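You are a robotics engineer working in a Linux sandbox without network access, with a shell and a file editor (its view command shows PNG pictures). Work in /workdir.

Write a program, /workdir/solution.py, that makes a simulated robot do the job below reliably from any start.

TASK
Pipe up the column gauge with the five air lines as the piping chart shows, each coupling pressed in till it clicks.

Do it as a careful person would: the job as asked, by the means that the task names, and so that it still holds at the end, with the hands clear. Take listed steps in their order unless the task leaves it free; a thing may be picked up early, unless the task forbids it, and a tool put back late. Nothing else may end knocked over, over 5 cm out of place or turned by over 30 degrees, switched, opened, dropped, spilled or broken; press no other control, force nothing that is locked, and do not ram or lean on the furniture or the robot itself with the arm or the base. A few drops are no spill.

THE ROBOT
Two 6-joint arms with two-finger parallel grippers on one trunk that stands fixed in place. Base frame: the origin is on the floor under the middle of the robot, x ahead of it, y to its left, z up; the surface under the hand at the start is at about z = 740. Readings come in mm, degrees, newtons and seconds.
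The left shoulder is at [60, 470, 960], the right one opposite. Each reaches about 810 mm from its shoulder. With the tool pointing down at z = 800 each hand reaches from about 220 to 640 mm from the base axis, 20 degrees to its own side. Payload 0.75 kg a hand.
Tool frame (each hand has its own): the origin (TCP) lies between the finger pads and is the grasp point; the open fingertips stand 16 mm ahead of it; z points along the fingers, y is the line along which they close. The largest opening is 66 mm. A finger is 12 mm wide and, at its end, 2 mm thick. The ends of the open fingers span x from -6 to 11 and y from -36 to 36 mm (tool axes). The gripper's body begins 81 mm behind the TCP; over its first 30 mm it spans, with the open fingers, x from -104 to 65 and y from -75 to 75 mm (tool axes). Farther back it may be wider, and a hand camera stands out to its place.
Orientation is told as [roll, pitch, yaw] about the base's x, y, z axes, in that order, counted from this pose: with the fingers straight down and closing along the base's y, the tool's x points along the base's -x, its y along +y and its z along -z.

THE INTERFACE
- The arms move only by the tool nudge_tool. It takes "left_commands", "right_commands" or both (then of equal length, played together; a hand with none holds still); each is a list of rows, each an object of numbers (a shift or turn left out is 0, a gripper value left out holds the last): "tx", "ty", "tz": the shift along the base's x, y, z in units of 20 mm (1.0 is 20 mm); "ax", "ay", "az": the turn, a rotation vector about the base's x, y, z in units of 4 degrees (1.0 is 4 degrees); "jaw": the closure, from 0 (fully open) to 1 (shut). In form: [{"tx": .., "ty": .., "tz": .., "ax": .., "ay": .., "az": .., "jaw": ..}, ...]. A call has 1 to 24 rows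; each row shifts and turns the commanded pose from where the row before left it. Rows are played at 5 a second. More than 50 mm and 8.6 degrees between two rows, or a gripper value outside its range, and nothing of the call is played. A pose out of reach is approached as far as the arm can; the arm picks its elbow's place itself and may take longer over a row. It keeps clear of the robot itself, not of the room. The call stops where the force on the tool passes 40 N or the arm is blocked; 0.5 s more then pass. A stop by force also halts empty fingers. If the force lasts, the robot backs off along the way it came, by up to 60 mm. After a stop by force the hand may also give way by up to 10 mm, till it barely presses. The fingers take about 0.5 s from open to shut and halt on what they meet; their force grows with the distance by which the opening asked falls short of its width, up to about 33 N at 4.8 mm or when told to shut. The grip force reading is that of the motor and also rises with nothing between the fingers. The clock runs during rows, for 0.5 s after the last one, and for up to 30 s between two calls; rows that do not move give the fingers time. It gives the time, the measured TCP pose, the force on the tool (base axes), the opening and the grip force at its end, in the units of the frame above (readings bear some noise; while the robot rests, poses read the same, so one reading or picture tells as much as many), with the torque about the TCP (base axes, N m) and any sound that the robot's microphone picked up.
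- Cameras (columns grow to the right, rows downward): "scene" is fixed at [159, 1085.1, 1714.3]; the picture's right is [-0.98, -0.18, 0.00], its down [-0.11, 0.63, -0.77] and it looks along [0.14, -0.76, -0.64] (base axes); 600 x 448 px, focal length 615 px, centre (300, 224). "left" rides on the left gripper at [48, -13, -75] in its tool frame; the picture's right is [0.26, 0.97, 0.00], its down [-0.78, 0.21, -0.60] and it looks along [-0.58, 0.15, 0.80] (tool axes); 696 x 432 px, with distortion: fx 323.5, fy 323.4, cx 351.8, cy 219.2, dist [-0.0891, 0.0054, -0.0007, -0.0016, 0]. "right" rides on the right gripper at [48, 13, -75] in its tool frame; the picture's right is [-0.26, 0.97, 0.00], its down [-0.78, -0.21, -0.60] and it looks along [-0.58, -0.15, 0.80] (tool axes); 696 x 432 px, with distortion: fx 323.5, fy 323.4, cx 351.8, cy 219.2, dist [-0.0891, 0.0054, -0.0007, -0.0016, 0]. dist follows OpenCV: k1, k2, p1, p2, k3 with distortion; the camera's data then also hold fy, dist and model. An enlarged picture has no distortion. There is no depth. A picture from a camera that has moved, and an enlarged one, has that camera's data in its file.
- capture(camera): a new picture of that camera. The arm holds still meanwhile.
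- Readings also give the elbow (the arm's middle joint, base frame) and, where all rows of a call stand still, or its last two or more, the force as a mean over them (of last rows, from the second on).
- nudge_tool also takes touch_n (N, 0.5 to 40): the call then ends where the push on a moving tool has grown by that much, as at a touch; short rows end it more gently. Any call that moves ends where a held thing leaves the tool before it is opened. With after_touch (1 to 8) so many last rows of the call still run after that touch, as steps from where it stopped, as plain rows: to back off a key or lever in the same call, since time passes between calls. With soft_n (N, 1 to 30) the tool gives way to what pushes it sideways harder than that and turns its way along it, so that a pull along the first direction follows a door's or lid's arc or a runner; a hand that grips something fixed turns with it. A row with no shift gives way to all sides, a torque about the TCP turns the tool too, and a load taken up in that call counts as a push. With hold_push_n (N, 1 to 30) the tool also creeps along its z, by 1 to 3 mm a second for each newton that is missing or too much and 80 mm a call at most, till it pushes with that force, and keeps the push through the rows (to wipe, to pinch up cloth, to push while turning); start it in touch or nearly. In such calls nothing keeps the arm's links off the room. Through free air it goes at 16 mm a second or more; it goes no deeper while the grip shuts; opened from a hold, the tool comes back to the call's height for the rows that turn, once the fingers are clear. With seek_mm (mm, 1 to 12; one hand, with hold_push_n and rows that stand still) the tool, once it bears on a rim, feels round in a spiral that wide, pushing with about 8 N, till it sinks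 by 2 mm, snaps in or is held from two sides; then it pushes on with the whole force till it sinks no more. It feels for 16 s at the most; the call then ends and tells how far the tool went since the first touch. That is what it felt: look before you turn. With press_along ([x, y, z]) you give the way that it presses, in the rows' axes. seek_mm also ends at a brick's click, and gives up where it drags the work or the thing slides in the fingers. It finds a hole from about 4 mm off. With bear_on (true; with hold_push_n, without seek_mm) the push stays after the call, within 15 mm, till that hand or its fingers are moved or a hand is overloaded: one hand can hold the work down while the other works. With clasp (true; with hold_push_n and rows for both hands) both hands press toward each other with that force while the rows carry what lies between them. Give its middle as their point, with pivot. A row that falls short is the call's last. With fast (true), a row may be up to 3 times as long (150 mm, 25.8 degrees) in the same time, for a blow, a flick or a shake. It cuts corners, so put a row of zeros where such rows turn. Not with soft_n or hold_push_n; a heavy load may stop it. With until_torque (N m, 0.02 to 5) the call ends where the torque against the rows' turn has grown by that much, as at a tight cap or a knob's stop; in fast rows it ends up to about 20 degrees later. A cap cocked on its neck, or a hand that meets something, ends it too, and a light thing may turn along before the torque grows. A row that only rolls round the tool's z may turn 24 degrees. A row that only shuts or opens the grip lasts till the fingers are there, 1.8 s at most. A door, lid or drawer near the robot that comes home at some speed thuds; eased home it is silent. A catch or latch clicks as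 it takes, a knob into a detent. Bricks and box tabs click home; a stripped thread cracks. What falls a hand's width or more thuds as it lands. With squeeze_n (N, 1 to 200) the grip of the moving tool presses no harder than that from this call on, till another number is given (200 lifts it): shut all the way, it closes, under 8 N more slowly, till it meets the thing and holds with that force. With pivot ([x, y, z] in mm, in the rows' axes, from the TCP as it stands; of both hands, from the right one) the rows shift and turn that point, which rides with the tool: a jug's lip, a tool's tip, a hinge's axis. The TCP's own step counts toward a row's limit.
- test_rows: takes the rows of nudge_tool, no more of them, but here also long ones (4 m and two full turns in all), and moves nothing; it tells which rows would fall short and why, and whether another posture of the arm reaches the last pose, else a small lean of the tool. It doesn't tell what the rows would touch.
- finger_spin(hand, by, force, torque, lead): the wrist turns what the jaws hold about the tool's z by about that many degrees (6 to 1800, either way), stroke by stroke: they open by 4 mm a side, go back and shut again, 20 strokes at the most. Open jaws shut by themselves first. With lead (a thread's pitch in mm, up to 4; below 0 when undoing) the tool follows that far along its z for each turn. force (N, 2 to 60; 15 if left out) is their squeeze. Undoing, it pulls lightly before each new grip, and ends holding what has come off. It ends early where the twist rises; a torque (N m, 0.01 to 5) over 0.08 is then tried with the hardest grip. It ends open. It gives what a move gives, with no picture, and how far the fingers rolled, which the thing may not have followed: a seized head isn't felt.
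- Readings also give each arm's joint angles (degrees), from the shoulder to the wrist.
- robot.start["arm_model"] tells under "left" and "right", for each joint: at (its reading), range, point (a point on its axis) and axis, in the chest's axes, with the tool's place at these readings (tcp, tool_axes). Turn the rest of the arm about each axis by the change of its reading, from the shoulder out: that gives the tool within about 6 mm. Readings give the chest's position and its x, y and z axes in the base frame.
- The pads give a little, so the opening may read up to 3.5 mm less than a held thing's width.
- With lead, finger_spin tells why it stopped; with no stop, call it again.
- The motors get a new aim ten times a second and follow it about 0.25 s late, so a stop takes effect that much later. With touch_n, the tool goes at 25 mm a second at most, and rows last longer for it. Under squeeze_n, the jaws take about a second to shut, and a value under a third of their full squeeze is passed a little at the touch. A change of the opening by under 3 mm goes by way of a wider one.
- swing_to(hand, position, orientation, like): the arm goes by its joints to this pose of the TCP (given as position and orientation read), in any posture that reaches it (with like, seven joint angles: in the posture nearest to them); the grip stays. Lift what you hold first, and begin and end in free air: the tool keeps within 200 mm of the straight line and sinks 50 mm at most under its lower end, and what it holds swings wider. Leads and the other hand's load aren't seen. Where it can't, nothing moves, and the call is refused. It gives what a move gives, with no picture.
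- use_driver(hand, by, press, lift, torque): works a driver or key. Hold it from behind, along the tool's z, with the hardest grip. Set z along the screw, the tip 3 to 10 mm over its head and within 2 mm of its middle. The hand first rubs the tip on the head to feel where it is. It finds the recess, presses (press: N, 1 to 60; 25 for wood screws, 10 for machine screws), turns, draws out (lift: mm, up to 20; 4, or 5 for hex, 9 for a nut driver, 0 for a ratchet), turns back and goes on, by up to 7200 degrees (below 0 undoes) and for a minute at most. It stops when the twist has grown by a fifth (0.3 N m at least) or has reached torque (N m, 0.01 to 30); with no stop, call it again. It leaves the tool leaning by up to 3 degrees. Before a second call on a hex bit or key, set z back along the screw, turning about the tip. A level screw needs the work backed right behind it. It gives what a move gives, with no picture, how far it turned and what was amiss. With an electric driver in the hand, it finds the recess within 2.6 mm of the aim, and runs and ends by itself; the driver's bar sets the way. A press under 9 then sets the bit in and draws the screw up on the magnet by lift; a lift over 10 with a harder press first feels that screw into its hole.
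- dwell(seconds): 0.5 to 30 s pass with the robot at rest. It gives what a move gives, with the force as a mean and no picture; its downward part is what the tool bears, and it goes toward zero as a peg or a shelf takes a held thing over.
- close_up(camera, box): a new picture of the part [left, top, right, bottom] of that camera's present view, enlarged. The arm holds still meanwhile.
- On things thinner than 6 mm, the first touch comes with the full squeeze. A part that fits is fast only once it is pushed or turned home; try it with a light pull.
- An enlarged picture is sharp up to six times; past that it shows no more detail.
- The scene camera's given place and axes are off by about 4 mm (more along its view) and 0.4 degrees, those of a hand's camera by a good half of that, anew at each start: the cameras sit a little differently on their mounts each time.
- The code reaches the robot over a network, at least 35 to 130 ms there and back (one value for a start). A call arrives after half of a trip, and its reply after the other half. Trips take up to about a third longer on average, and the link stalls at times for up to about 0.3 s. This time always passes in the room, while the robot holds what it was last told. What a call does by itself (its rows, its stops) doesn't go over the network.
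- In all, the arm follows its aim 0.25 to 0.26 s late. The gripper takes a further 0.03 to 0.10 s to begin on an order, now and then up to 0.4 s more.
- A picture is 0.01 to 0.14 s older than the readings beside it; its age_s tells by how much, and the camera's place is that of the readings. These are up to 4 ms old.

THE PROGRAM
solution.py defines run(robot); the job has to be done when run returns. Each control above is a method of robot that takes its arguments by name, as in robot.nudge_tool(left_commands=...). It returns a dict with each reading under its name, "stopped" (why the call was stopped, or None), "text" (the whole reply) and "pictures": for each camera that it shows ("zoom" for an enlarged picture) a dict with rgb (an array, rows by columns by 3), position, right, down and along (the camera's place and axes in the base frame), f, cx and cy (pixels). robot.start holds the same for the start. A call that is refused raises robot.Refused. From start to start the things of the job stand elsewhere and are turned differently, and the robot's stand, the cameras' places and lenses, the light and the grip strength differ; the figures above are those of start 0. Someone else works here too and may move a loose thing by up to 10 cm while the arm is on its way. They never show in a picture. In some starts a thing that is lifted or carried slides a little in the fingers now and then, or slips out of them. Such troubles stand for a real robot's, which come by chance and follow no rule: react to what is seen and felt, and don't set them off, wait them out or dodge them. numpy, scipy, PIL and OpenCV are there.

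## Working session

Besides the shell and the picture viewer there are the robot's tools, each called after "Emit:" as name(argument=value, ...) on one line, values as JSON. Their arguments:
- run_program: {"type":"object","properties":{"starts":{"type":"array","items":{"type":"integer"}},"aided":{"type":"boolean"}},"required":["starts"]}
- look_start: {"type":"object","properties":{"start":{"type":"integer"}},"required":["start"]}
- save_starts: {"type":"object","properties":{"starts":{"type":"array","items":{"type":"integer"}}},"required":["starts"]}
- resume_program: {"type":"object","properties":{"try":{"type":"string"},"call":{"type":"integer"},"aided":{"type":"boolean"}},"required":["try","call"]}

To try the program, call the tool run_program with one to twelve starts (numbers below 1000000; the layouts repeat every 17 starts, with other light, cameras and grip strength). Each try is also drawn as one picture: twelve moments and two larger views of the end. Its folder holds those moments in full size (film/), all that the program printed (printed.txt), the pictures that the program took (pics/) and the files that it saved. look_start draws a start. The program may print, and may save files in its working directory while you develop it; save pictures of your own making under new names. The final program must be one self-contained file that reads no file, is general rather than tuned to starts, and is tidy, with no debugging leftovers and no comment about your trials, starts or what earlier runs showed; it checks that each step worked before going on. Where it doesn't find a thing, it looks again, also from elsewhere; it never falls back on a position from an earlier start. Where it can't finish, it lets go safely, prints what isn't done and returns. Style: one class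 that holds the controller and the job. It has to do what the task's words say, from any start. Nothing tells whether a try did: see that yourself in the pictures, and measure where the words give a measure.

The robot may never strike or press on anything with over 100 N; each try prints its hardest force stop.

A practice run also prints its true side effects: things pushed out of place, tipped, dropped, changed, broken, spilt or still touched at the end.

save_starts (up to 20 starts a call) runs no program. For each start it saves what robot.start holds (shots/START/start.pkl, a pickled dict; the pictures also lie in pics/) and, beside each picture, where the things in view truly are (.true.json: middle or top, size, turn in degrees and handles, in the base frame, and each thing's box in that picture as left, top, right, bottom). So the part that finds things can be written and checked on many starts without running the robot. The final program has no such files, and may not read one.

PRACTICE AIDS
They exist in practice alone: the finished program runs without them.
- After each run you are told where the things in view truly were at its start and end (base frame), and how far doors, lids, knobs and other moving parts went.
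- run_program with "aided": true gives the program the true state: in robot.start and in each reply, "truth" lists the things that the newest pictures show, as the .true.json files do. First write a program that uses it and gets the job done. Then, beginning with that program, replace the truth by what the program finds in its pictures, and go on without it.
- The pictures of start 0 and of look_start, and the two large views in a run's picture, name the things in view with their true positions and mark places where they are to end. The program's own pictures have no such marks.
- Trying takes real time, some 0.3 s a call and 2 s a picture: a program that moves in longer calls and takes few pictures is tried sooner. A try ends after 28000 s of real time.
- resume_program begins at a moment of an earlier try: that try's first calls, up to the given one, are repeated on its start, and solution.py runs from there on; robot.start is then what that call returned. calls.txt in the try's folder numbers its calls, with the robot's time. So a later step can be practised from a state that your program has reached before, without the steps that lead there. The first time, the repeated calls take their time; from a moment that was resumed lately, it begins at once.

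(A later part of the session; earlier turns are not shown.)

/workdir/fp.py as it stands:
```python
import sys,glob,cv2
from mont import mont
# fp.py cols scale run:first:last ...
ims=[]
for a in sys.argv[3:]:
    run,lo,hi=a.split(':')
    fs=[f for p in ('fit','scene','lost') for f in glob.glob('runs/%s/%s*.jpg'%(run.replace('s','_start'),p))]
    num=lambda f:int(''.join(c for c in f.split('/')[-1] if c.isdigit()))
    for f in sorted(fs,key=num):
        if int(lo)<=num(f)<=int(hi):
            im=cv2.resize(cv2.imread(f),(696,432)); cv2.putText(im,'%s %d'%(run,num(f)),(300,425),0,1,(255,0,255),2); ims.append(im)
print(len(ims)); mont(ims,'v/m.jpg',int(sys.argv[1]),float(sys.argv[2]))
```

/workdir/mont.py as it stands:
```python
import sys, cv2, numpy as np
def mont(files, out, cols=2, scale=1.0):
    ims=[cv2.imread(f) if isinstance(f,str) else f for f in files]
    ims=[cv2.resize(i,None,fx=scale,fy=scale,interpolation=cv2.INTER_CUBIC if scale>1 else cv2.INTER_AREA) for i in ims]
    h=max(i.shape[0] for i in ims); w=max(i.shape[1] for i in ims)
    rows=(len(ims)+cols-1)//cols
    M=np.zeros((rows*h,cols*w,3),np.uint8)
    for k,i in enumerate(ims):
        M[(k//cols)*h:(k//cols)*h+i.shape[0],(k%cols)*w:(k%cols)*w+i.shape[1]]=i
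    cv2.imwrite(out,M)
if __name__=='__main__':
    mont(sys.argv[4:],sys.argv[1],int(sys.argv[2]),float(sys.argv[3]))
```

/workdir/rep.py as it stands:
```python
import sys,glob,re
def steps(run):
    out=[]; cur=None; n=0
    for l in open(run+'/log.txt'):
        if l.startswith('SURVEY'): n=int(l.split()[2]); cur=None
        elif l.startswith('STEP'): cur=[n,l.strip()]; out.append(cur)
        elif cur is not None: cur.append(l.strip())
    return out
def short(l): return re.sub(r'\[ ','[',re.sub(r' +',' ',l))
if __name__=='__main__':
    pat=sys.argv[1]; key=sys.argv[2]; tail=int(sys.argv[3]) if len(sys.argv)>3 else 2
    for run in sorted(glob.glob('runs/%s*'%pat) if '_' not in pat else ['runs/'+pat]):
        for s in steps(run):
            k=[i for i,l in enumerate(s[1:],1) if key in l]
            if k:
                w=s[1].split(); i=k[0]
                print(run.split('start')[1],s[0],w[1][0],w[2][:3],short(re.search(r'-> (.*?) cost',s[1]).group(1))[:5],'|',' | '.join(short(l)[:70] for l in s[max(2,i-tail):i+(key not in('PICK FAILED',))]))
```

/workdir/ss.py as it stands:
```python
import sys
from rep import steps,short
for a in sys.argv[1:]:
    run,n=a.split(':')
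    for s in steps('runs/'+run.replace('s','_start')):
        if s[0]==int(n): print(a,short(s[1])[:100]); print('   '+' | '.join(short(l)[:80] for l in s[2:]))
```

View /workdir/v/m.jpg

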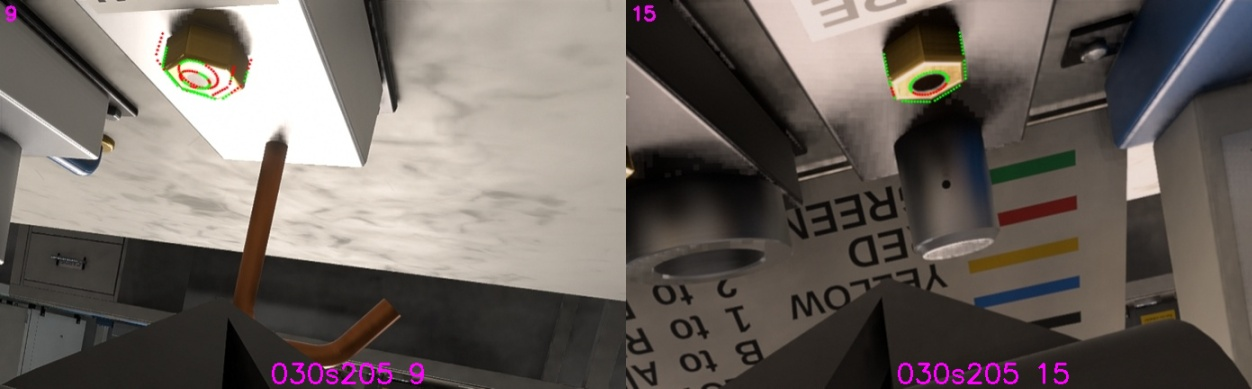

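```bash
cd /workdir && for s in 206 211 215; do echo == $s; grep -E "^(SURVEY|STEP|  P|RESULT)" runs/030_start$s/log.txt | sed -E 's/^(SURVEY call [0-9]+).*/\1/' | paste -sd' ' | sed 's/SURVEY/\nS/g' | cut -c1-170; done
```

```text
== 206

S call 25 STEP right blue [ 351.7 -429.6] -> AIR cost 15.4 rank 17.2 lean 33 skew 0 tilt 0 tail 0 az 24.5 ahead 130 drag None 
S call 116 STEP right green [ 344.5 -274.7] -> WIDTH cost 23.9 rank 20.6 lean 33 skew 0 tilt 0 tail 0 az -30.5 ahead 130 drag [ 266.5 -507. ] 
S call 193 STEP right green [307.6 -70.4] -> 3 cost 0.0 rank 36 lean 33 skew 0 tilt 0 tail 0 az -0.5 ahead 130 drag None 
S call 252 STEP left yellow [388.1 270.5] -> 1 cost 0.6 rank 26.3 lean 33 skew 0 tilt 0 tail 0 az -0.5 ahead 130 drag None 
S call 333 STEP right yellow [ 308.8 -267.2] -> RING cost 0.5 rank 36 lean 33 skew 0 tilt 0 tail 0 az -5.5 ahead 130 drag None 
S call 411 STEP left black [368.8 340.2] -> A cost 43.8 rank 10.0 lean 33 skew 0 tilt 0 tail 0 az 4.5 ahead 130 drag [308.7 412.7]   PLUG FAILED 0.1 
S call 511 STEP left red [332.8 388.8] -> 2 cost 39.1 rank 34.5 lean 33 skew 0 tilt 0 tail 0 az -0.5 ahead 130 drag [379.3 492.2]   PLUG FAILED 12.7 
S call 622 STEP right blue [380.  -39.9] -> (array([270.6,  13. ]), -157) cost 49.1 rank 0.0 lean 0 skew 0 tilt 0 tail 0 
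S call 653 STEP right blue [302.4   0.4] -> (array([235.9,  53.3]), -199) cost 50.2 rank 15.0 lean 18 skew 0 tilt 0 tail 0   PICK FAILED 
S call 683 STEP left black [356.7  72. ] -> (array([306.8, 172.7]), 110) cost 51.4 rank 0.0 lean 18 skew 0 tilt 0 tail 0 
S call 716 STEP left blue [317.   0.] -> (array([272.5, 253. ]), 144) cost 62.6 rank 15.0 lean 0 skew 0 tilt 0 tail 0 
S call 748 STEP left blue [308.  222.8] -> B cost 0.0 rank 0 lean 33 skew 0 tilt 0 tail 0 az -0.5 ahead 130 drag None   PICK FAILED 
S call 776 STEP left blue [312.5 221.6] -> B cost 35.0 rank 0 lean 33 skew 0 tilt 0 tail 0 az -0.5 ahead 130 drag None 
S call 868 STEP left black [286.7 168.8] -> BLOW cost 63.0 rank 10.0 lean 33 skew 0 tilt 0 tail 0 az 39.5 ahead 130 drag None 
S call 941 STEP left red [365.7 234.3] -> (array([340.6,  12.4]), -112) cost 112.3 rank 0.0 lean 0 skew 0 tilt 0 tail 0 
S call 972 STEP left red [334.9  22.7] -> 2 cost 76.5 rank 10.0 lean 33 skew 0 tilt 0 tail 0 az -15.5 ahead 130 drag None   PLUG FAILED 0.2 
S call 1004 STEP left black [421.5 148.9] -> A cost 29.2 rank 0 lean 33 skew -12 tilt 0 tail 0 az 19.5 ahead 130 drag None 
S call 1076 STEP left red [419.5 -32.8] -> 2 cost 141.2 rank 10.0 lean 33 skew 12 tilt 0 tail 0 az -0.5 ahead 130 drag None   PICK FAILED 
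S call 1104 STEP left red [420.1 -36.1] -> 2 cost 164.3 rank 10.0 lean 33 skew 6 tilt 0 tail 0 az -0.5 ahead 130 drag None   PLUG FAILED 12.7 
S call 1140 STEP right red [ 326.3 -148. ] -> BORE cost 60.0 rank 15.2 lean 33 skew 0 tilt 0 tail 0 az -0.5 ahead 130 drag None 
S call 1220 
S call 1230 
S call 1240 
S call 1250 
S call 1260 
S call 1270 
S call 1280 
S call 1290 
S call 1300 
S call 1310 
S call 1322 RESULT 9 misses 3 4
== 211

S call 25 STEP left black [261.3 187.1] -> A cost 7.1 rank 10.0 lean 33 skew 0 tilt 0 tail 0 az 4.9 ahead 130 drag None 
S call 81 STEP right blue [ 348.8 -504.1] -> AIR cost 29.5 rank 10.0 lean 33 skew 0 tilt 0 tail 0 az 24.9 ahead 130 drag None 
S call 162 STEP left black [365.8 483.8] -> (array([278.5, 409.9]), 149) cost 49.4 rank 0.0 lean 18 skew 0 tilt 0 tail 0 
S call 193 STEP left black [278.1 412.7] -> BLOW cost 2.6 rank 0 lean 33 skew 0 tilt 0 tail 0 az 34.9 ahead 130 drag None 
S call 246 STEP right blue [324.4 -96.9] -> (array([242.5,  10. ]), -160) cost 50.8 rank 0.0 lean 18 skew 0 tilt 0 tail 0 
S call 279 STEP left blue [250.5   3.9] -> B cost 0.0 rank 0 lean 33 skew 0 tilt 0 tail 0 az -0.1 ahead 130 drag None 
S call 334 STEP left yellow [300.3 207.9] -> 1 cost 4.1 rank 66.4 lean 33 skew 0 tilt 0 tail 0 az -0.1 ahead 130 drag None 
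S call 412 STEP right green [ 296.4 -317.8] -> WIDTH cost 18.3 rank 20.6 lean 33 skew 0 tilt 0 tail 0 az -30.1 ahead 130 drag [ 311.2 -510.2] 
S call 470 STEP right green [331.6 -85.5] -> 3 cost 0.0 rank 36 lean 33 skew 0 tilt 0 tail 0 az -0.1 ahead 130 drag None 
S call 522 STEP left red [406.  298.6] -> 2 cost 39.5 rank 56.3 lean 33 skew 0 tilt 0 tail 0 az -0.1 ahead 130 drag [278.6 449.9]   PICK FAILED 
S call 549 STEP right red [ 422.8 -101.2] -> BORE cost 32.0 rank 15.2 lean 33 skew 12 tilt 0 tail 0 az -0.1 ahead 130 drag [ 241.7 -310. ] 
S call 638 STEP right red [ 236.4 -186.6] -> (array([312.6,  49.8]), 125) cost 61.1 rank 0.0 lean 18 skew 0 tilt 0 tail 69   PICK FAILED 
S call 668 STEP right red [ 286.4 -183.6] -> (array([312.6,  49.8]), 125) cost 70.1 rank 0.0 lean 0 skew 0 tilt 0 tail 136   PICK FAILED 
S call 697 STEP right red [ 236.4 -190.6] -> (array([312.6,  49.8]), 125) cost 87.2 rank 0.0 lean 18 skew 0 tilt 0 tail 79   PICK FAILED 
S call 726 STEP right red [ 336.4 -166.6] -> (array([312.6,  49.8]), 125) cost 73.0 rank 0.0 lean 0 skew 0 tilt 0 tail 165   PICK FAILED 
S call 753 STEP right red [ 286.4 -172.6] -> (array([312.6,  49.8]), 125) cost 91.7 rank 0.0 lean 0 skew 0 tilt 0 tail 109   PICK FAILED 
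S call 783 STEP right yellow [ 382.7 -312.4] -> RING cost 0.4 rank 98 lean 33 skew 0 tilt 0 tail 0 az -5.1 ahead 130 drag None 
S call 859 STEP right red [ 336.4 -172.6] -> (array([312.6,  49.8]), 125) cost 98.2 rank 0.0 lean 0 skew 0 tilt 0 tail 171   PICK FAILED 
S call 886 STEP right red [ 236.4 -193.6] -> (array([312.6,  49.8]), 125) cost 113.4 rank 0.0 lean 18 skew 0 tilt 0 tail 84   PICK FAILED 
S call 917 STEP right red [ 286.4 -181.6] -> (array([312.6,  49.8]), 125) cost 118.6 rank 0.0 lean 0 skew 0 tilt 0 tail 131   PICK FAILED 
S call 945 STEP right red [ 336.4 -166.6] -> (array([312.6,  49.8]), 125) cost 122.1 rank 0.0 lean 0 skew 0 tilt 0 tail 166   PICK FAILED 
S call 974 STEP right red [ 236.4 -187.6] -> (array([277.4, -30.1]), 142) cost 131.8 rank 0.0 lean 18 skew 0 tilt 0 tail 57   PICK FAILED 
S call 1006 STEP right red [ 286.4 -179.6] -> (array([312.6,  49.8]), 125) cost 142.5 rank 0.0 lean 0 skew 0 tilt 0 tail 125   PICK FAILED 
S call 1037 STEP right red [ 336.4 -180.6] -> (array([312.6,  49.8]), 95) cost 148.9 rank 0.0 lean 0 skew 0 tilt 0 tail 186   PICK FAILED 
S call 1067 STEP right red [ 236.4 -192.6] -> (array([312.6,  49.8]), 125) cost 159.7 rank 0.0 lean 18 skew 0 tilt 0 tail 74   PICK FAILED 
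S call 1094 STEP right red [ 361.4 -159.6] -> (array([347.7,  89.7]), 86) cost 149.8 rank 0.0 lean 0 skew 0 tilt 0 tail 185   PICK FAILED 
S call 1121 STEP right red [ 286.4 -176.6] -> (array([312.6,  49.8]), 125) cost 165.2 rank 0.0 lean 0 skew 0 tilt 0 tail 109   PICK FAILED 
S call 1151 RESULT 9 misses 16 0
== 215

S call 25 STEP left black [406.4  82.4] -> A cost 11.9 rank 10.0 lean 33 skew 0 tilt 0 tail 0 az 5.6 ahead 130 drag None   PICK FAILED 
S call 52 STEP left black [433.9 418.5] -> BLOW cost 17.8 rank 10.0 lean 33 skew 0 tilt 0 tail 0 az 15.6 ahead 130 drag [281.5 438.8] 
S call 136 STEP right yellow [ 445.5 -289.1] -> RING cost 18.9 rank 17.9 lean 33 skew 0 tilt 0 tail 0 az -9.4 ahead 130 drag [ 291.3 -521.1]   PLUG FAILED 0.0 
S call 235 STEP left black [389.1 191. ] -> (array([318.5, 239.2]), -152) cost 46.8 rank 0.0 lean 18 skew 0 tilt 0 tail 0   PICK FAILED 
S call 265 STEP right blue [ 434.1 -406.3] -> AIR cost 27.2 rank 10.0 lean 33 skew 0 tilt 0 tail 0 az 15.6 ahead 130 drag None 
S call 342 STEP right green [ 366.6 -248.1] -> WIDTH cost 23.8 rank 20.6 lean 33 skew 0 tilt 0 tail 0 az -29.4 ahead 130 drag [ 396.7 -560. ] 
S call 397 STEP right green [375.  -78.5] -> 3 cost 36.2 rank 36 lean 33 skew 0 tilt 0 tail 0 az 0.6 ahead 130 drag None 
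S call 472 STEP right blue [ 319.3 -111.5] -> (array([284.7, 118.9]), 105) cost 52.3 rank 0.0 lean 33 skew 0 tilt 0 tail 0 
S call 504 STEP left blue [281.3  93.8] -> B cost 0.0 rank 0 lean 33 skew 0 tilt 0 tail 0 az 0.6 ahead 130 drag None 
S call 553 STEP left red [338.9 169.2] -> 2 cost 6.8 rank 13.0 lean 33 skew 0 tilt 0 tail 0 az -24.4 ahead 130 drag None 
S call 635 STEP right red [ 300.  -274.4] -> BORE cost 0.4 rank 0 lean 33 skew 0 tilt 0 tail 0 az -4.4 ahead 130 drag None 
S call 717 STEP right yellow [445.3 -70. ] -> 1 cost 60.0 rank 10.0 lean 33 skew 0 tilt 0 tail 0 az 0.6 ahead 130 drag None 
S call 827 STEP left black [388.  191.1] -> (array([318.9, 199.2]), -144) cost 71.1 rank 0.0 lean 0 skew 0 tilt 0 tail 0   PICK FAILED 
S call 854 STEP left black [393.7 184.6] -> (array([318.9, 199.2]), -144) cost 95.7 rank 0.0 lean 0 skew 0 tilt 0 tail 0   PICK FAILED 
S call 881 STEP left black [423.7 222.4] -> (array([351.4, 439.6]), 153) cost 67.4 rank 0.0 lean 0 skew 0 tilt 0 tail 89 
S call 915 STEP left black [385.2 422.5] -> A cost 17.4 rank 0 lean 33 skew -17 tilt 0 tail 0 az 5.6 ahead 130 drag None 
S call 971 
S call 981 
S call 991 
S call 1001 
S call 1011 
S call 1021 
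S call 1031 
S call 1041 
S call 1051 
S call 1061 
S call 1073 RESULT 9 misses 4 1
```

```bash
cd /workdir && python3 ss.py 030s215:136 030s206:1104 030s206:511 030s206:411 030s206:972 030s211:549 030s211:638 030s211:668 030s211:726
```

```text
030s215:136 STEP right yellow [445.5 -289.1] -> RING cost 18.9 rank 17.9 lean 33 skew 0 tilt 0 tail 0 az -9.4 ah
   lying 0.84 [11.7 -6.5 0. ] | fit 0.96 [-0.7 2.5 10.1] 1.8 | down miss [-1.1 -0.3 -1.5] 0 | fit 0.86 [-1.8 1.7 -1.2] -0.6 | down miss [0.8 0.7 0.4] 0 | touch [1. -1.6 -0.4] True [1.5, 0.4, -1.9] | width 12.3 | held 0.61 [5.8 2.9 15.5] [0.6 58. -0.3] | nut 0.57 [-2.8 0.9 2. ] [-0.9 -2. 2.8] | port off [-3.5 12.6 -1.8] [-3.1 -0.1 0.9] | down miss [-0.4 -0. -0.5] 0 | drift 0.58 [-0.3 -0.3 0.8] [-0.8 2.3 0. ] | nut 0.69 [1.7 0. 0.7] [-0.6 -2.2 0.9] | down miss [-0.4 -0. -0.8] 1 | in [-0.9 -0.5 2.3] [-1.3 -0.5 1. ] | in [-1.2 -0.9 -0.9] [-1.9 -1.4 1.3] | in [-1.4 -0.8 -1.9] [-2.8 -1.5 2.4] | in [-0.9 -0.8 -2.1] [-3.9 -1.7 4.8] | in [-1.2 -0.9 -2.2] [-0.9 -0.6 7.2] | seek False [2. 0.8 -9.2] [0. -0.2 0.4] | pr [0. -0.1 -0.1] [0.2 0.5 4.5] | pr [0. -0.3 -0.5] [1.4 0.5 7.4] | pr [-0.5 0. -0.7] [1.3 -0. 9. ] | pr [-0.6 -0.2 -1.1] [1.7 0.7 11.7] | pr [-0.6 -0.1 -1.6] [1.3 0.1 15.9] | press False 5 [-0.6 -0.1 -1.6] [1.3 0.1 15.9] | held 0.46 [3.9 2.5 17.5] [0.3 59.4 -0.1] | socket [3.1 -0.3 -10.1] | down miss [0.6 -0.3 0.9] 0 | down miss [1.4 0.6 -0.4] 3 | top [0.4 1.8 -5.6] [-5.7 -2. 7.5] | pr [-0.4 -0.4 -1.5] [-3.4 -0.8 7.2] | pr [-6. -0.4 -11.7] [-2. 0.6 4.9] | press False 2 [-6. -0.4 -11.7] [-2. 0.6 4.9] | down miss [0.4 0.3 0.3] 0 | down miss [-0.3 0.4 -2.4] 3 | top [0.1 1. -5. ] [-4.6 -1.6 7. ] | pr [-1.2 0.1 -2.6] [-3.4 -0.3 7.4] | pr [-6.7 -0.4 -13.2] [-1. 0.6 3.3] | press False 2 [-6.7 -0.4 -13.2] [-1. 0.6 3.3] | down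 miss [0.5 0.2 1.6] 2 | again 0.0 | pulled [1.2 2.1 7.9] [1.8, 2.0, -3.2] | PLUG FAILED 0.0
030s206:1104 STEP left red [420.1 -36.1] -> 2 cost 164.3 rank 10.0 lean 33 skew 6 tilt 0 tail 0 az -0.5 ahead 130
   lying 0.97 [9.1 0. 0. ] | fit 0.67 [0.1 1.7 10.8] 0.8 | down miss [-1.8 0.4 -2.1] 0 | fit 0.89 [-2.3 1. 4.1] 0.6 | down miss [0.1 0.4 0.8] 1 | touch [-1.9 0.1 -5.4] False [-1.5, 1.5, 2.0] | width 12.7 | route cost 828.0 28 | REACH call 1120 left hand out of reach, approached as far as the arm can: row 4  | REACH call 1121 left hand out of reach, approached as far as the arm can: row 1  | travel True [26.1 61.4 9.7] [-69.2 38.1 106.4] [53.2, 34.3, 0.0, 76.2, 0.5, 60.4 | PLUG FAILED 12.7 | route cost 410.0 10
030s206:511 STEP left red [332.8 388.8] -> 2 cost 39.1 rank 34.5 lean 33 skew 0 tilt 0 tail 0 az -0.5 ahead 130 
   lying 0.98 [3.3 -6.4 0. ] | fit 0.93 [-0.5 -1.4 3.8] -1.0 | down miss [-1.3 1.8 -0. ] 0 | fit 0.77 [-1.2 2.2 -1.2] 0.9 | down miss [-0.3 -0.4 -0.2] 0 | touch [-1.6 2.5 -4.4] False [-1.4, 1.9, 2.0] | width 12.8 | held 0.63 [9. 1.8 13. ] [0.1 60.7 -0. ] | nut 0.94 [0.9 -1.4 -1.8] [-0.9 0.8 -1.2] | port off [-4.6 -2. -7.1] [1.1 -0.5 -1.1] | down miss [0.6 1.6 -1.1] 0 | drift 0.75 [0.1 -0. -0.2] [0.4 -0.2 0. ] | nut 0.92 [0.4 -1. 1.1] [-1.2 0.7 -1. ] | down miss [-0.4 0.5 0.6] 1 | in [0.8 -0.2 1.9] [0.8 -1.5 0.3] | in [0.5 -0. 0.7] [1.1 -2. -0.1] | in [0.3 0.6 -2.7] [0.6 -0.9 0.6] | in [0.7 0.5 -3.1] [0.7 -1.1 0.8] | in [1.4 0.7 -4.2] [0.8 -1.8 1.1] | in [1.5 0.5 -5.6] [-1.8 2.6 3.5] | pr [0. 0.3 -0.8] [-1.2 1.8 5.8] | pr [0. 0.6 -3. ] [-0.3 0.4 8. ] | pr [0. 0.6 -4. ] [-0.4 -0.2 10.6] | pr [0.1 0.3 -5.3] [-0.2 0.4 14.2] | press False 4 [0.1 0.3 -5.3] [-0.2 0.4 14.2] | held 0.52 [8.9 1.8 12.3] [-0.7 59.1 0.3] | socket [2.3 1.1 -10.5] | down miss [-0.2 0.1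 -0.3] 2 | down miss [0.3 -0.6 -2.8] 3 | top [0.6 -1.4 -2.7] [-2.7 3.1 5.1] | pr [-2.2 -0.1 -6. ] [-2. 1.2 3.9] | pr [-5.7 1.5 -15.7] [-1.4 -0.6 2.9] | press False 2 [-5.7 1.5 -15.7] [-1.4 -0.6 2.9] | down miss [0.2 -0.5 0.6] 3 | down miss [0.9 0.6 -3.8] 3 | top [-0.2 -1.8 -7.1] [-3.5 4.5 4.4] | pr [-2. -0.3 -3.5] [-3. 2.1 5. ] | pr [-5.6 2.3 -16.3] [-1.8 1.7 2.5] | press False 2 [-5.6 2.3 -16.3] [-1.8 1.7 2.5] | down miss [-0.9 0.3 -2.6] 1 | again 12.8 | pulled [-0.7 0.8 -6. ] [4.5, -7.6, -6.3] | held 0.45 [7.8 2.5 17.2] [-1.1 40.6 0.5] | socket [10.8 2.6 -6. ] | held 0.43 [7.9 2.5 16.8] [-0.9 40.1 0.4] | PLUG FAILED 12.7 | STOP call 608 stopped in row 3 (left hand): the arm was blocked; the commanded p
030s206:411 STEP left black [368.8 340.2] -> A cost 43.8 rank 10.0 lean 33 skew 0 tilt 0 tail 0 az 4.5 ahead 130
   lying 0.73 [9.2 -8.8 0. ] | fit 0.82 [0.8 1.4 4.6] -1.6 | down miss [1. 0.7 1.1] 0 | fit 0.78 [-0.5 3.3 -1.5] 1.0 | down miss [0. -0.5 1.2] 1 | touch [0.6 -0.7 -3.6] False [-0.5, -0.1, 1.6] | width 12.5 | held 0.63 [10.1 2.1 16.6] [-0.1 59.2 0. ] | nut 1.00 [-0.1 7. -2.1] [-0.7 1.8 1.7] | port off [-9.4 4.3 -9.1] [1.6 6.1 -0.7] | down miss [-0.1 1.8 -0.4] 0 | drift 0.58 [0. 0. -0.1] [0. -0. -0.] | nut 1.00 [-1.6 0.4 0.5] [-1. 2. 0.5] | down miss [-0.1 -0.4 -0.8] 0 | in [-0.8 1.5 2.4] [-0.8 -0.1 0.3] | in [-1.4 2.1 -0.9] [-1.7 1.2 0.5] | in [-1.2 2. -1. ] [-2.6 1.6 2.8] | in [-1.2 1.9 -1.2] [-1.3 0.6 6.2] | in [-1.1 1.8 -1.4] [-1.6 0.7 9.5] | seek False [-3.4 1.1 -7.4] [-0.6 0.1 1.4] | pr [0. 0. 0.] [1.6 -0.2 4.2] | pr [0. 0. -0.1] [1.4 -0.1 6.2] | pr [-0.1 -0.1 -0.4] [0.3 -0. 8.9] | pr [-1.6 -0.4 -1.7] [-0.9 -0.7 12.6] | pr [-2.9 -0.6 -4.4] [0.4 -0.8 14.6] | press False 5 [-2.9 -0.6 -4.4] [0.4 -0.8 14.6] | held 0.63 [5.6 1.7 13.7] [0.1 40.7 -0. ] | socket [0.9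 1.1 -5.3] | down miss [0.2 0.8 -1.1] 0 | down miss [-0.4 0.7 -1.5] 3 | top [-0.1 0.6 -8.3] [-1.1 0.9 1.9] | pr [-0.8 0. -2.9] [-0.1 -0.2 1.4] | pr [-2.5 0.4 -6.5] [0.5 -0. 0.6] | pr [-5.6 1.1 -11. ] [0.4 -0.5 1.6] | press False 3 [-5.6 1.1 -11. ] [0.4 -0.5 1.6] | down miss [-0.3 -0.1 -0.3] 2 | down miss [0.1 -0.7 -1.3] 3 | top [-0.6 0.2 -8. ] [-1.4 1.1 1.7] | pr [-0.7 1. -2.5] [-0.5 0.4 1.1] | pr [-2.8 1.4 -6.8] [-0.1 0.4 1. ] | pr [-4.8 2.7 -11. ] [-0. -0.3 1.2] | press False 3 [-4.8 2.7 -11. ] [-0. -0.3 1.2] | down miss [0.4 1.2 -2. ] 0 | again 0.1 | pulled [-0.2 0.6 6.7] [0.2, -1.3, -2.8] | PLUG FAILED 0.1
030s206:972 STEP left red [334.9 22.7] -> 2 cost 76.5 rank 10.0 lean 33 skew 0 tilt 0 tail 0 az -15.5 ahead 130 
   lying 1.00 [9. -8.8 0. ] | fit 0.91 [0.7 1.4 8.4] -0.9 | down miss [-1.2 1.2 -1.2] 0 | fit 0.90 [-0.7 2.8 0.9] -0.7 | down miss [-0.1 -0.5 1.7] 2 | touch [2. -1.5 -3. ] False [1.1, -0.5, 2.1] | width 12.2 | STOP call 989 stopped in row 17 (left hand): the held thing left the tool; the c | travel False [4. 1.6 -0.3] [2.2 3.3 -1. ] [72.4, 36.8, 0.0, 90.9, -72.9, 44.6, 1 | PLUG FAILED 0.2
030s211:549 STEP right red [422.8 -101.2] -> BORE cost 32.0 rank 15.2 lean 33 skew 12 tilt 0 tail 0 az -0.1 ahea
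   lying 1.00 [-1.7 2.8 0. ] | fit 0.97 [-0.3 -0.1 0.3] 2.1 | down miss [-0.2 -0.8 2.1] 1 | fit 0.98 [-0.1 -3.4 -1.4] -0.3 | down miss [0.7 0.2 -1. ] 0 | touch [-0.1 -1. -3.3] False [-1.9, -1.4, 3.0] | width 12.3 | held 0.78 [8.6 0.5 14. ] [0.7 53.6 -0.3] | nut 0.68 [0.8 -0.9 1.3] [3.1 -2.3 -3.1] | port off [-6.2 -5.8 -11.1] [-0.9 -0.5 -0.8] | down miss [-0.1 -1.4 -0.4] 0 | drift 0.72 [1.1 0.1 0.1] [-0.7 -2. 0. ] | nut 0.88 [3.4 -0. 2.3] [2.6 2.5 -1.2] | down miss [-0.5 0.1 -0.6] 3 | in [0.4 1. 5.4] [-0.2 -0.6 0.8] | in [0.6 1.4 5.8] [-0.9 -0.8 1.3] | in [-0.8 0.2 4.6] [-0.6 -0.9 1.2] | in [-0.3 1. 5.2] [-2. -1.8 2.4] | in [0.2 1.5 6. ] [-2.4 -1.9 3.6] | in [-2.2 -2.9 1.4] [-2.1 -1.6 3.4] | in [-3.4 -3.8 -0.2] [-1.2 -1.4 7.3] | seek False [-1. 2.2 -7.6] [-1.1 -0.3 1.6] | pr [-0.2 -0.1 -0.1] [2.1 1.9 3.9] | pr [-0.1 0. -0.2] [2.2 1.2 7.2] | pr [-0.1 0. -0.2] [2.1 1.2 8.6] | pr [0. 0.2 -0.6] [3. 1.6 11.6] | pr [-0.3 0. -1.6] [2.5 2.1 13.6] | press False 5 [-0.3 0. -1.6] [2.5 2.1 13.6] | held 0.58 [9.7 0.6 13.6] [-0.2 54.5 0.1] | socket [-2.8 1.9 -8.7] | down miss [1.1 1.1 -0. ] 3 | down miss [-1.1 -0.4 -3.6] 3 | top [2.8 0.7 -0.1] [1. 0.7 6.7] | pr [0.1 -0.6 -0.7] [1.3 0.7 9.6] | pr [0. -0.7 -1. ] [1.4 0.2 12.1] | pr [0.5 -0.4 -1.5] [2.1 1.2 12.9] | pr [0.3 -0.1 -4.3] [2. 1.1 14. ] | pr [0.1 0. -5.6] [4. 2.5 14.1] | press True 5 [0.1 0. -5.6] [4. 2.5 14.1]
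030s211:638 STEP right red [236.4 -186.6] -> (array([312.6, 49.8]), 125) cost 61.1 rank 0.0 lean 18 skew 0 tilt 
   hose [-1. 4.5 0. ] | down miss [0.2 -0.7 1.7] 1 | hose [-0.8 0. 0. ] | down miss [-1. 0.5 -1.8] 0 | down miss [0.4 0.6 1. ] 2 | touch [-1. -0.3 1.4] True [1.0, -1.3, 5.5] | touch [-1. -0.3 1.4] True [0.5, -1.4, 6.6] | width 0.0 | PICK FAILED
030s211:668 STEP right red [286.4 -183.6] -> (array([312.6, 49.8]), 125) cost 70.1 rank 0.0 lean 0 skew 0 tilt 0
   hose [2.1 7.5 0. ] | down miss [-0.2 0.2 -0.7] 0 | hose [2.7 0.6 0. ] | down miss [-1. 0.4 -1.2] 0 | down miss [0.7 -0.3 2. ] 2 | touch [-0.9 0.6 2.6] True [-0.2, -0.5, 1.4] | touch [-1.1 0.4 2.6] True [0.0, 0.2, 1.7] | width 0.1 | PICK FAILED
030s211:726 STEP right red [336.4 -166.6] -> (array([312.6, 49.8]), 125) cost 73.0 rank 0.0 lean 0 skew 0 tilt 0
   hose [2.6 -9. 0. ] | down miss [0.1 0.6 0.8] 0 | hose [3. -10.4 0. ] | down miss [0. 0. -0.7] 0 | down miss [-0.1 0. 0.2] 0 | touch [2.3 -0.1 2.5] True [0.6, 0.0, 3.0] | touch [2.2 -0.1 2.5] True [1.1, 0.6, 4.3] | width 0.0 | PICK FAILED
```

```bash
cd /workdir && python3 fp.py 3 0.75 030s215:165:234 030s206:545:621 030s206:470:510
```

```text
7
```

View /workdir/v/m.jpg

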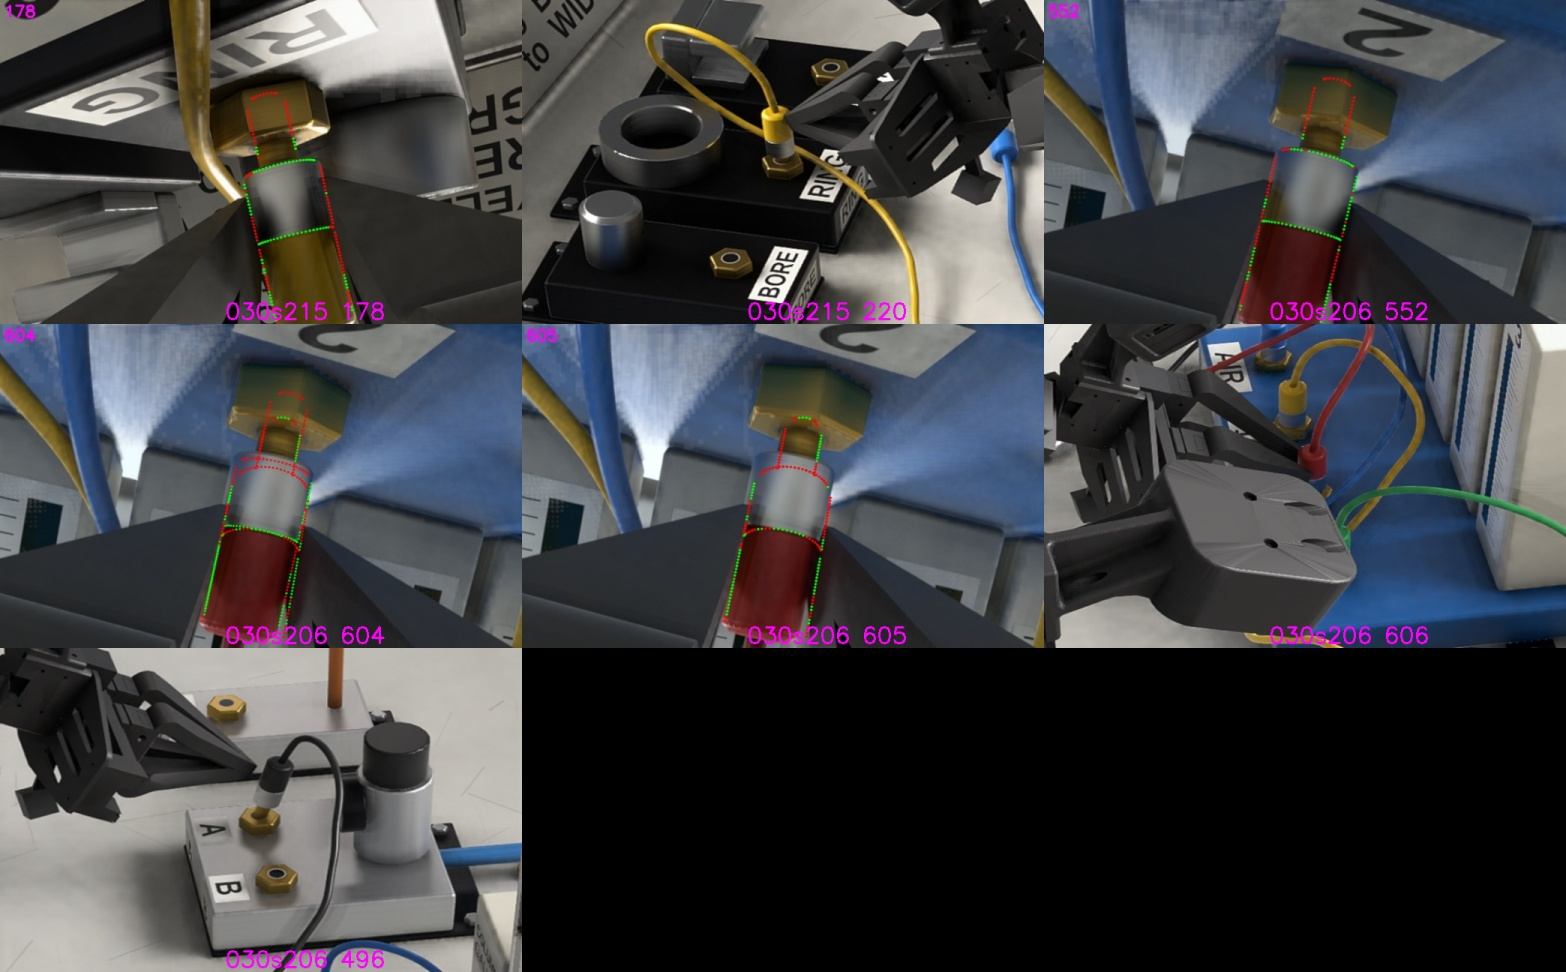

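```bash
cd /workdir && python3 mont.py v/m.jpg 2 1.0 runs/030_start215/pics/000_left.png runs/030_start215/pics/000_right.png runs/030_start206/pics/000_left.png runs/030_start206/pics/000_right.png; python3 - <<'E'
import glob,re,numpy as np
from rep import steps
np.set_printoptions(precision=1,suppress=True)
for d in sorted(glob.glob('runs/030_start*'))+sorted(glob.glob('runs/026_start*')):
    H={'left':[],'right':[]};F={'left':0,'right':0}
    for s in steps(d):
        hand=s[1].split()[1]
        t=[l for l in s[2:] if l.strip().startswith('held')]
        if any('PICK FAILED' in l for l in s[2:]) and 'tail 0' in s[1]: F[hand]+=1
        if t:
            v=[float(x) for x in re.findall(r'-?\d+\.?\d*',t[0])]
            if v[0]>.55: H[hand].append([v[2], -0.545*v[1]+0.84*v[3], 0.84*v[1]+.545*v[3]])
    print(d[5:],*[(h,len(H[h]),np.median(H[h],0) if H[h] else None,np.std(H[h],0) if H[h] else None,'F',F[h]) for h in H])
E
```

```text
030_start204 ('left', 6, array([ 1.3, 12.9, 13.2]), array([0.1, 0.5, 1.2]), 'F', 0) ('right', 4, array([ 0.6,  9.8, 13.4]), array([0.1, 0.4, 0.7]), 'F', 0)
030_start205 ('left', 8, array([ 0.6,  6.9, 14.4]), array([0.2, 1.7, 2.1]), 'F', 1) ('right', 1, array([ 1.1, 11.9, 13.5]), array([0., 0., 0.]), 'F', 0)
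030_start206 ('left', 6, array([ 1.4,  5.4, 15.8]), array([0.4, 1.7, 1.1]), 'F', 2) ('right', 5, array([ 0.1,  5.7, 16.8]), array([0.3, 1.9, 1.8]), 'F', 1)
030_start207 ('left', 3, array([-2.7,  8.5, 12.1]), array([0.1, 0.7, 1.2]), 'F', 0) ('right', 7, array([-0.5,  8.6, 14.2]), array([0.2, 1.3, 0.7]), 'F', 1)
030_start208 ('left', 6, array([-1.8,  7.7, 14.1]), array([0. , 0.7, 0.9]), 'F', 0) ('right', 4, array([ 2. , 10.2, 14.3]), array([0.2, 1.6, 1.2]), 'F', 0)
030_start209 ('left', 6, array([-2.2,  8.7, 14.7]), array([0.1, 0.9, 2. ]), 'F', 0) ('right', 4, array([ 0.3, 11.5, 13.7]), array([0.1, 0.3, 0.8]), 'F', 0)
030_start210 ('left', 5, array([ 0.9,  9.3, 15.8]), array([0.1, 2.1, 1.9]), 'F', 0) ('right', 5, array([ 0.2,  6.5, 14.3]), array([0.1, 1.6, 0.6]), 'F', 1)
030_start211 ('left', 4, array([-3.3,  4.6, 13.8]), array([0.1, 2. , 2. ]), 'F', 1) ('right', 5, array([ 0.6,  6.9, 14.9]), array([0.1, 0.5, 1.1]), 'F', 0)
030_start212 ('left', 5, array([ 0.3,  9.9, 14. ]), array([0. , 0.5, 1.5]), 'F', 0) ('right', 5, array([ 1.1,  6.6, 12.4]), array([0.1, 1. , 1.1]), 'F', 1)
030_start213 ('left', 3, array([ 1.5,  8.6, 13.3]), array([0. , 0.6, 2.6]), 'F', 0) ('right', 7, array([-0.1,  8.2, 13.4]), array([0.1, 1.4, 1.9]), 'F', 0)
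030_start214 ('left', 3, array([ 2.2, 13.5, 11.9]), array([0. , 0.5, 1. ]), 'F', 0) ('right', 7, array([-0.5,  6.9, 13.5]), array([0.1, 0.5, 2.2]), 'F', 2)
030_start215 ('left', 4, array([-3.9,  6.6, 13.9]), array([0.1, 0.5, 1.6]), 'F', 4) ('right', 6, array([ 2.9,  4. , 14.9]), array([0.1, 2.4, 1.4]), 'F', 0)
026_start102 ('left', 6, array([-0.4,  5.7, 13.8]), array([0.1, 0.9, 2.1]), 'F', 0) ('right', 4, array([ 2.5,  6.1, 13.8]), array([0.1, 1.8, 1.1]), 'F', 0)
026_start103 ('left', 7, array([ 1. , 16.2, 14.3]), array([0.2, 1.6, 1. ]), 'F', 0) ('right', 3, array([ 1.4,  9.1, 13.6]), array([0.1, 0.8, 0.4]), 'F', 0)
026_start104 ('left', 5, array([-0.9,  8.1, 13.3]), array([0. , 0.6, 1. ]), 'F', 0) ('right', 5, array([ 0.7, 12. , 14.3]), array([0.1, 1.2, 1. ]), 'F', 6)
026_start105 ('left', 3, array([-1.9,  4.8, 14. ]), array([0.5, 4.5, 1.3]), 'F', 1) ('right', 7, array([ 2.4,  7.9, 14.7]), array([0.1, 0.8, 0.9]), 'F', 1)
026_start106 ('left', 6, array([ 1. ,  9.3, 14.2]), array([0.1, 1.1, 1.1]), 'F', 0) ('right', 4, array([ 1.2,  6.7, 14.8]), array([0.1, 1.4, 2.5]), 'F', 0)
026_start107 ('left', 7, array([ 2. ,  5.9, 14.6]), array([0.1, 1.7, 1.8]), 'F', 0) ('right', 2, array([ 1.6,  8.7, 14.2]), array([0. , 0.2, 1.4]), 'F', 1)
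026_start108 ('left', 5, array([ 1.6,  7.4, 13.8]), array([0.1, 0.6, 1.1]), 'F', 0) ('right', 5, array([ 0.8,  5. , 13.6]), array([0. , 1.3, 1. ]), 'F', 0)
026_start109 ('left', 4, array([-1.1,  9.7, 14.2]), array([0. , 1.1, 0.9]), 'F', 0) ('right', 6, array([ 0.2,  4.7, 14.7]), array([0.3, 3.2, 1.9]), 'F', 0)
026_start110 ('left', 5, array([ 0. , 11.6, 14.1]), array([0.1, 0.3, 2.1]), 'F', 0) ('right', 5, array([ 0.8,  8.1, 14.9]), array([0.2, 1. , 1.7]), 'F', 0)
026_start111 ('left', 3, array([-1.8, 13.4, 14.1]), array([0. , 0.1, 1.1]), 'F', 0) ('right', 7, array([-1.2,  7.3, 14.3]), array([0.1, 0.6, 1.1]), 'F', 0)
026_start112 ('left', 3, array([-0.2,  8.9, 11.9]), array([0.1, 0.3, 0.7]), 'F', 0) ('right', 7, array([-0.3, 10.1, 12.5]), array([0.1, 1. , 1.1]), 'F', 0)
026_start114 ('left', 5, array([-0.5,  5.6, 15.2]), array([0. , 0.2, 1.2]), 'F', 0) ('right', 5, array([ 1.2,  9.4, 15.4]), array([0. , 0.3, 1.6]), 'F', 1)
```

View /workdir/v/m.jpg

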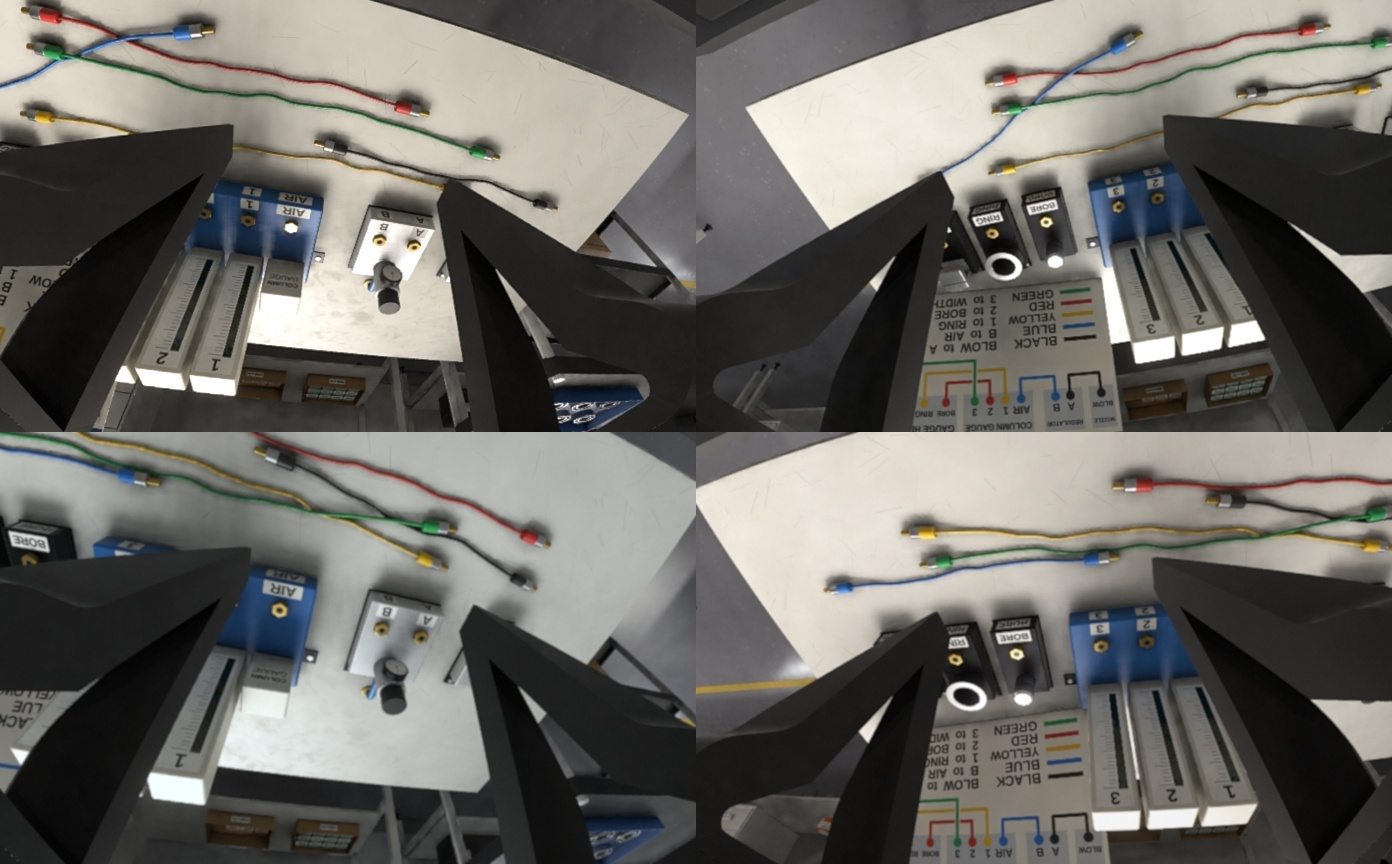

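Emit:
save_starts(starts=[102,103,104,105,106,107,108,109,110,111,112,114,204,205,206,207,208,209,210,211])

```text
shots/102: start.pkl, pics/000_scene.true.json, pics/000_right.true.json, pics/000_left.true.json
shots/103: start.pkl, pics/000_scene.true.json, pics/000_right.true.json, pics/000_left.true.json
shots/104: start.pkl, pics/000_scene.true.json, pics/000_right.true.json, pics/000_left.true.json
shots/105: start.pkl, pics/000_scene.true.json, pics/000_right.true.json, pics/000_left.true.json
shots/106: start.pkl, pics/000_scene.true.json, pics/000_right.true.json, pics/000_left.true.json
shots/107: start.pkl, pics/000_scene.true.json, pics/000_right.true.json, pics/000_left.true.json
shots/108: start.pkl, pics/000_scene.true.json, pics/000_right.true.json, pics/000_left.true.json
shots/109: start.pkl, pics/000_scene.true.json, pics/000_right.true.json, pics/000_left.true.json
shots/110: start.pkl, pics/000_scene.true.json, pics/000_right.true.json, pics/000_left.true.json
shots/111: start.pkl, pics/000_scene.true.json, pics/000_right.true.json, pics/000_left.true.json
shots/112: start.pkl, pics/000_scene.true.json, pics/000_right.true.json, pics/000_left.true.json
shots/114: start.pkl, pics/000_scene.true.json, pics/000_right.true.json, pics/000_left.true.json
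shots/204: start.pkl, pics/000_scene.true.json, pics/000_right.true.json, pics/000_left.true.json
shots/205: start.pkl, pics/000_scene.true.json, pics/000_right.true.json, pics/000_left.true.json
shots/206: start.pkl, pics/000_scene.true.json, pics/000_right.true.json, pics/000_left.true.json
shots/207: start.pkl, pics/000_scene.true.json, pics/000_right.true.json, pics/000_left.true.json
shots/208: start.pkl, pics/000_scene.true.json, pics/000_right.true.json, pics/000_left.true.json
shots/209: start.pkl, pics/000_scene.true.json, pics/000_right.true.json, pics/000_left.true.json
shots/210: start.pkl, pics/000_scene.true.json, pics/000_right.true.json, pics/000_left.true.json
shots/211: start.pkl, pics/000_scene.true.json, pics/000_right.true.json, pics/000_left.true.json
```

Emit:
save_starts(starts=[212,213,214,215,18,19,22,26,35,36,37,45,46])

```text
shots/212: start.pkl, pics/000_scene.true.json, pics/000_right.true.json, pics/000_left.true.json
shots/213: start.pkl, pics/000_scene.true.json, pics/000_right.true.json, pics/000_left.true.json
shots/214: start.pkl, pics/000_scene.true.json, pics/000_right.true.json, pics/000_left.true.json
shots/215: start.pkl, pics/000_scene.true.json, pics/000_right.true.json, pics/000_left.true.json
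shots/18: start.pkl, pics/000_scene.true.json, pics/000_right.true.json, pics/000_left.true.json
shots/19: start.pkl, pics/000_scene.true.json, pics/000_right.true.json, pics/000_left.true.json
shots/22: start.pkl, pics/000_scene.true.json, pics/000_right.true.json, pics/000_left.true.json
shots/26: start.pkl, pics/000_scene.true.json, pics/000_right.true.json, pics/000_left.true.json
shots/35: start.pkl, pics/000_scene.true.json, pics/000_right.true.json, pics/000_left.true.json
shots/36: start.pkl, pics/000_scene.true.json, pics/000_right.true.json, pics/000_left.true.json
shots/37: start.pkl, pics/000_scene.true.json, pics/000_right.true.json, pics/000_left.true.json
shots/45: start.pkl, pics/000_scene.true.json, pics/000_right.true.json, pics/000_left.true.json
shots/46: start.pkl, pics/000_scene.true.json, pics/000_right.true.json, pics/000_left.true.json
```

```bash
cd /workdir && ls shots | tr '\n' ' '; ls shots/0 shots/0/pics; cat runs/030_start215/pics/000_left.json
```

```text
0 1 10 102 103 104 105 106 107 108 109 11 110 111 112 114 12 13 14 15 16 18 19 2 204 205 206 207 208 209 210 211 212 213 214 215 22 26 3 35 36 37 4 45 46 5 6 7 8 9 shots/0:
pics
start.pkl

shots/0/pics:
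000_left.json
000_left.png
000_left.true.json
000_right.json
000_right.png
000_right.true.json
000_scene.json
000_scene.png
000_scene.true.json
{"position": [232.9, 54.7, 1130.9], "right": [-0.2519, 0.9676, 0.0173], "down": [0.7817, 0.193, 0.5929], "along": [0.5704, 0.1629, -0.805], "f": 323.5, "cx": 351.8, "cy": 219.2, "fy": 323.4, "dist": [-0.0891, 0.0054, -0.0007, -0.0016, 0], "model": "radial", "age_s": 0.03}
```

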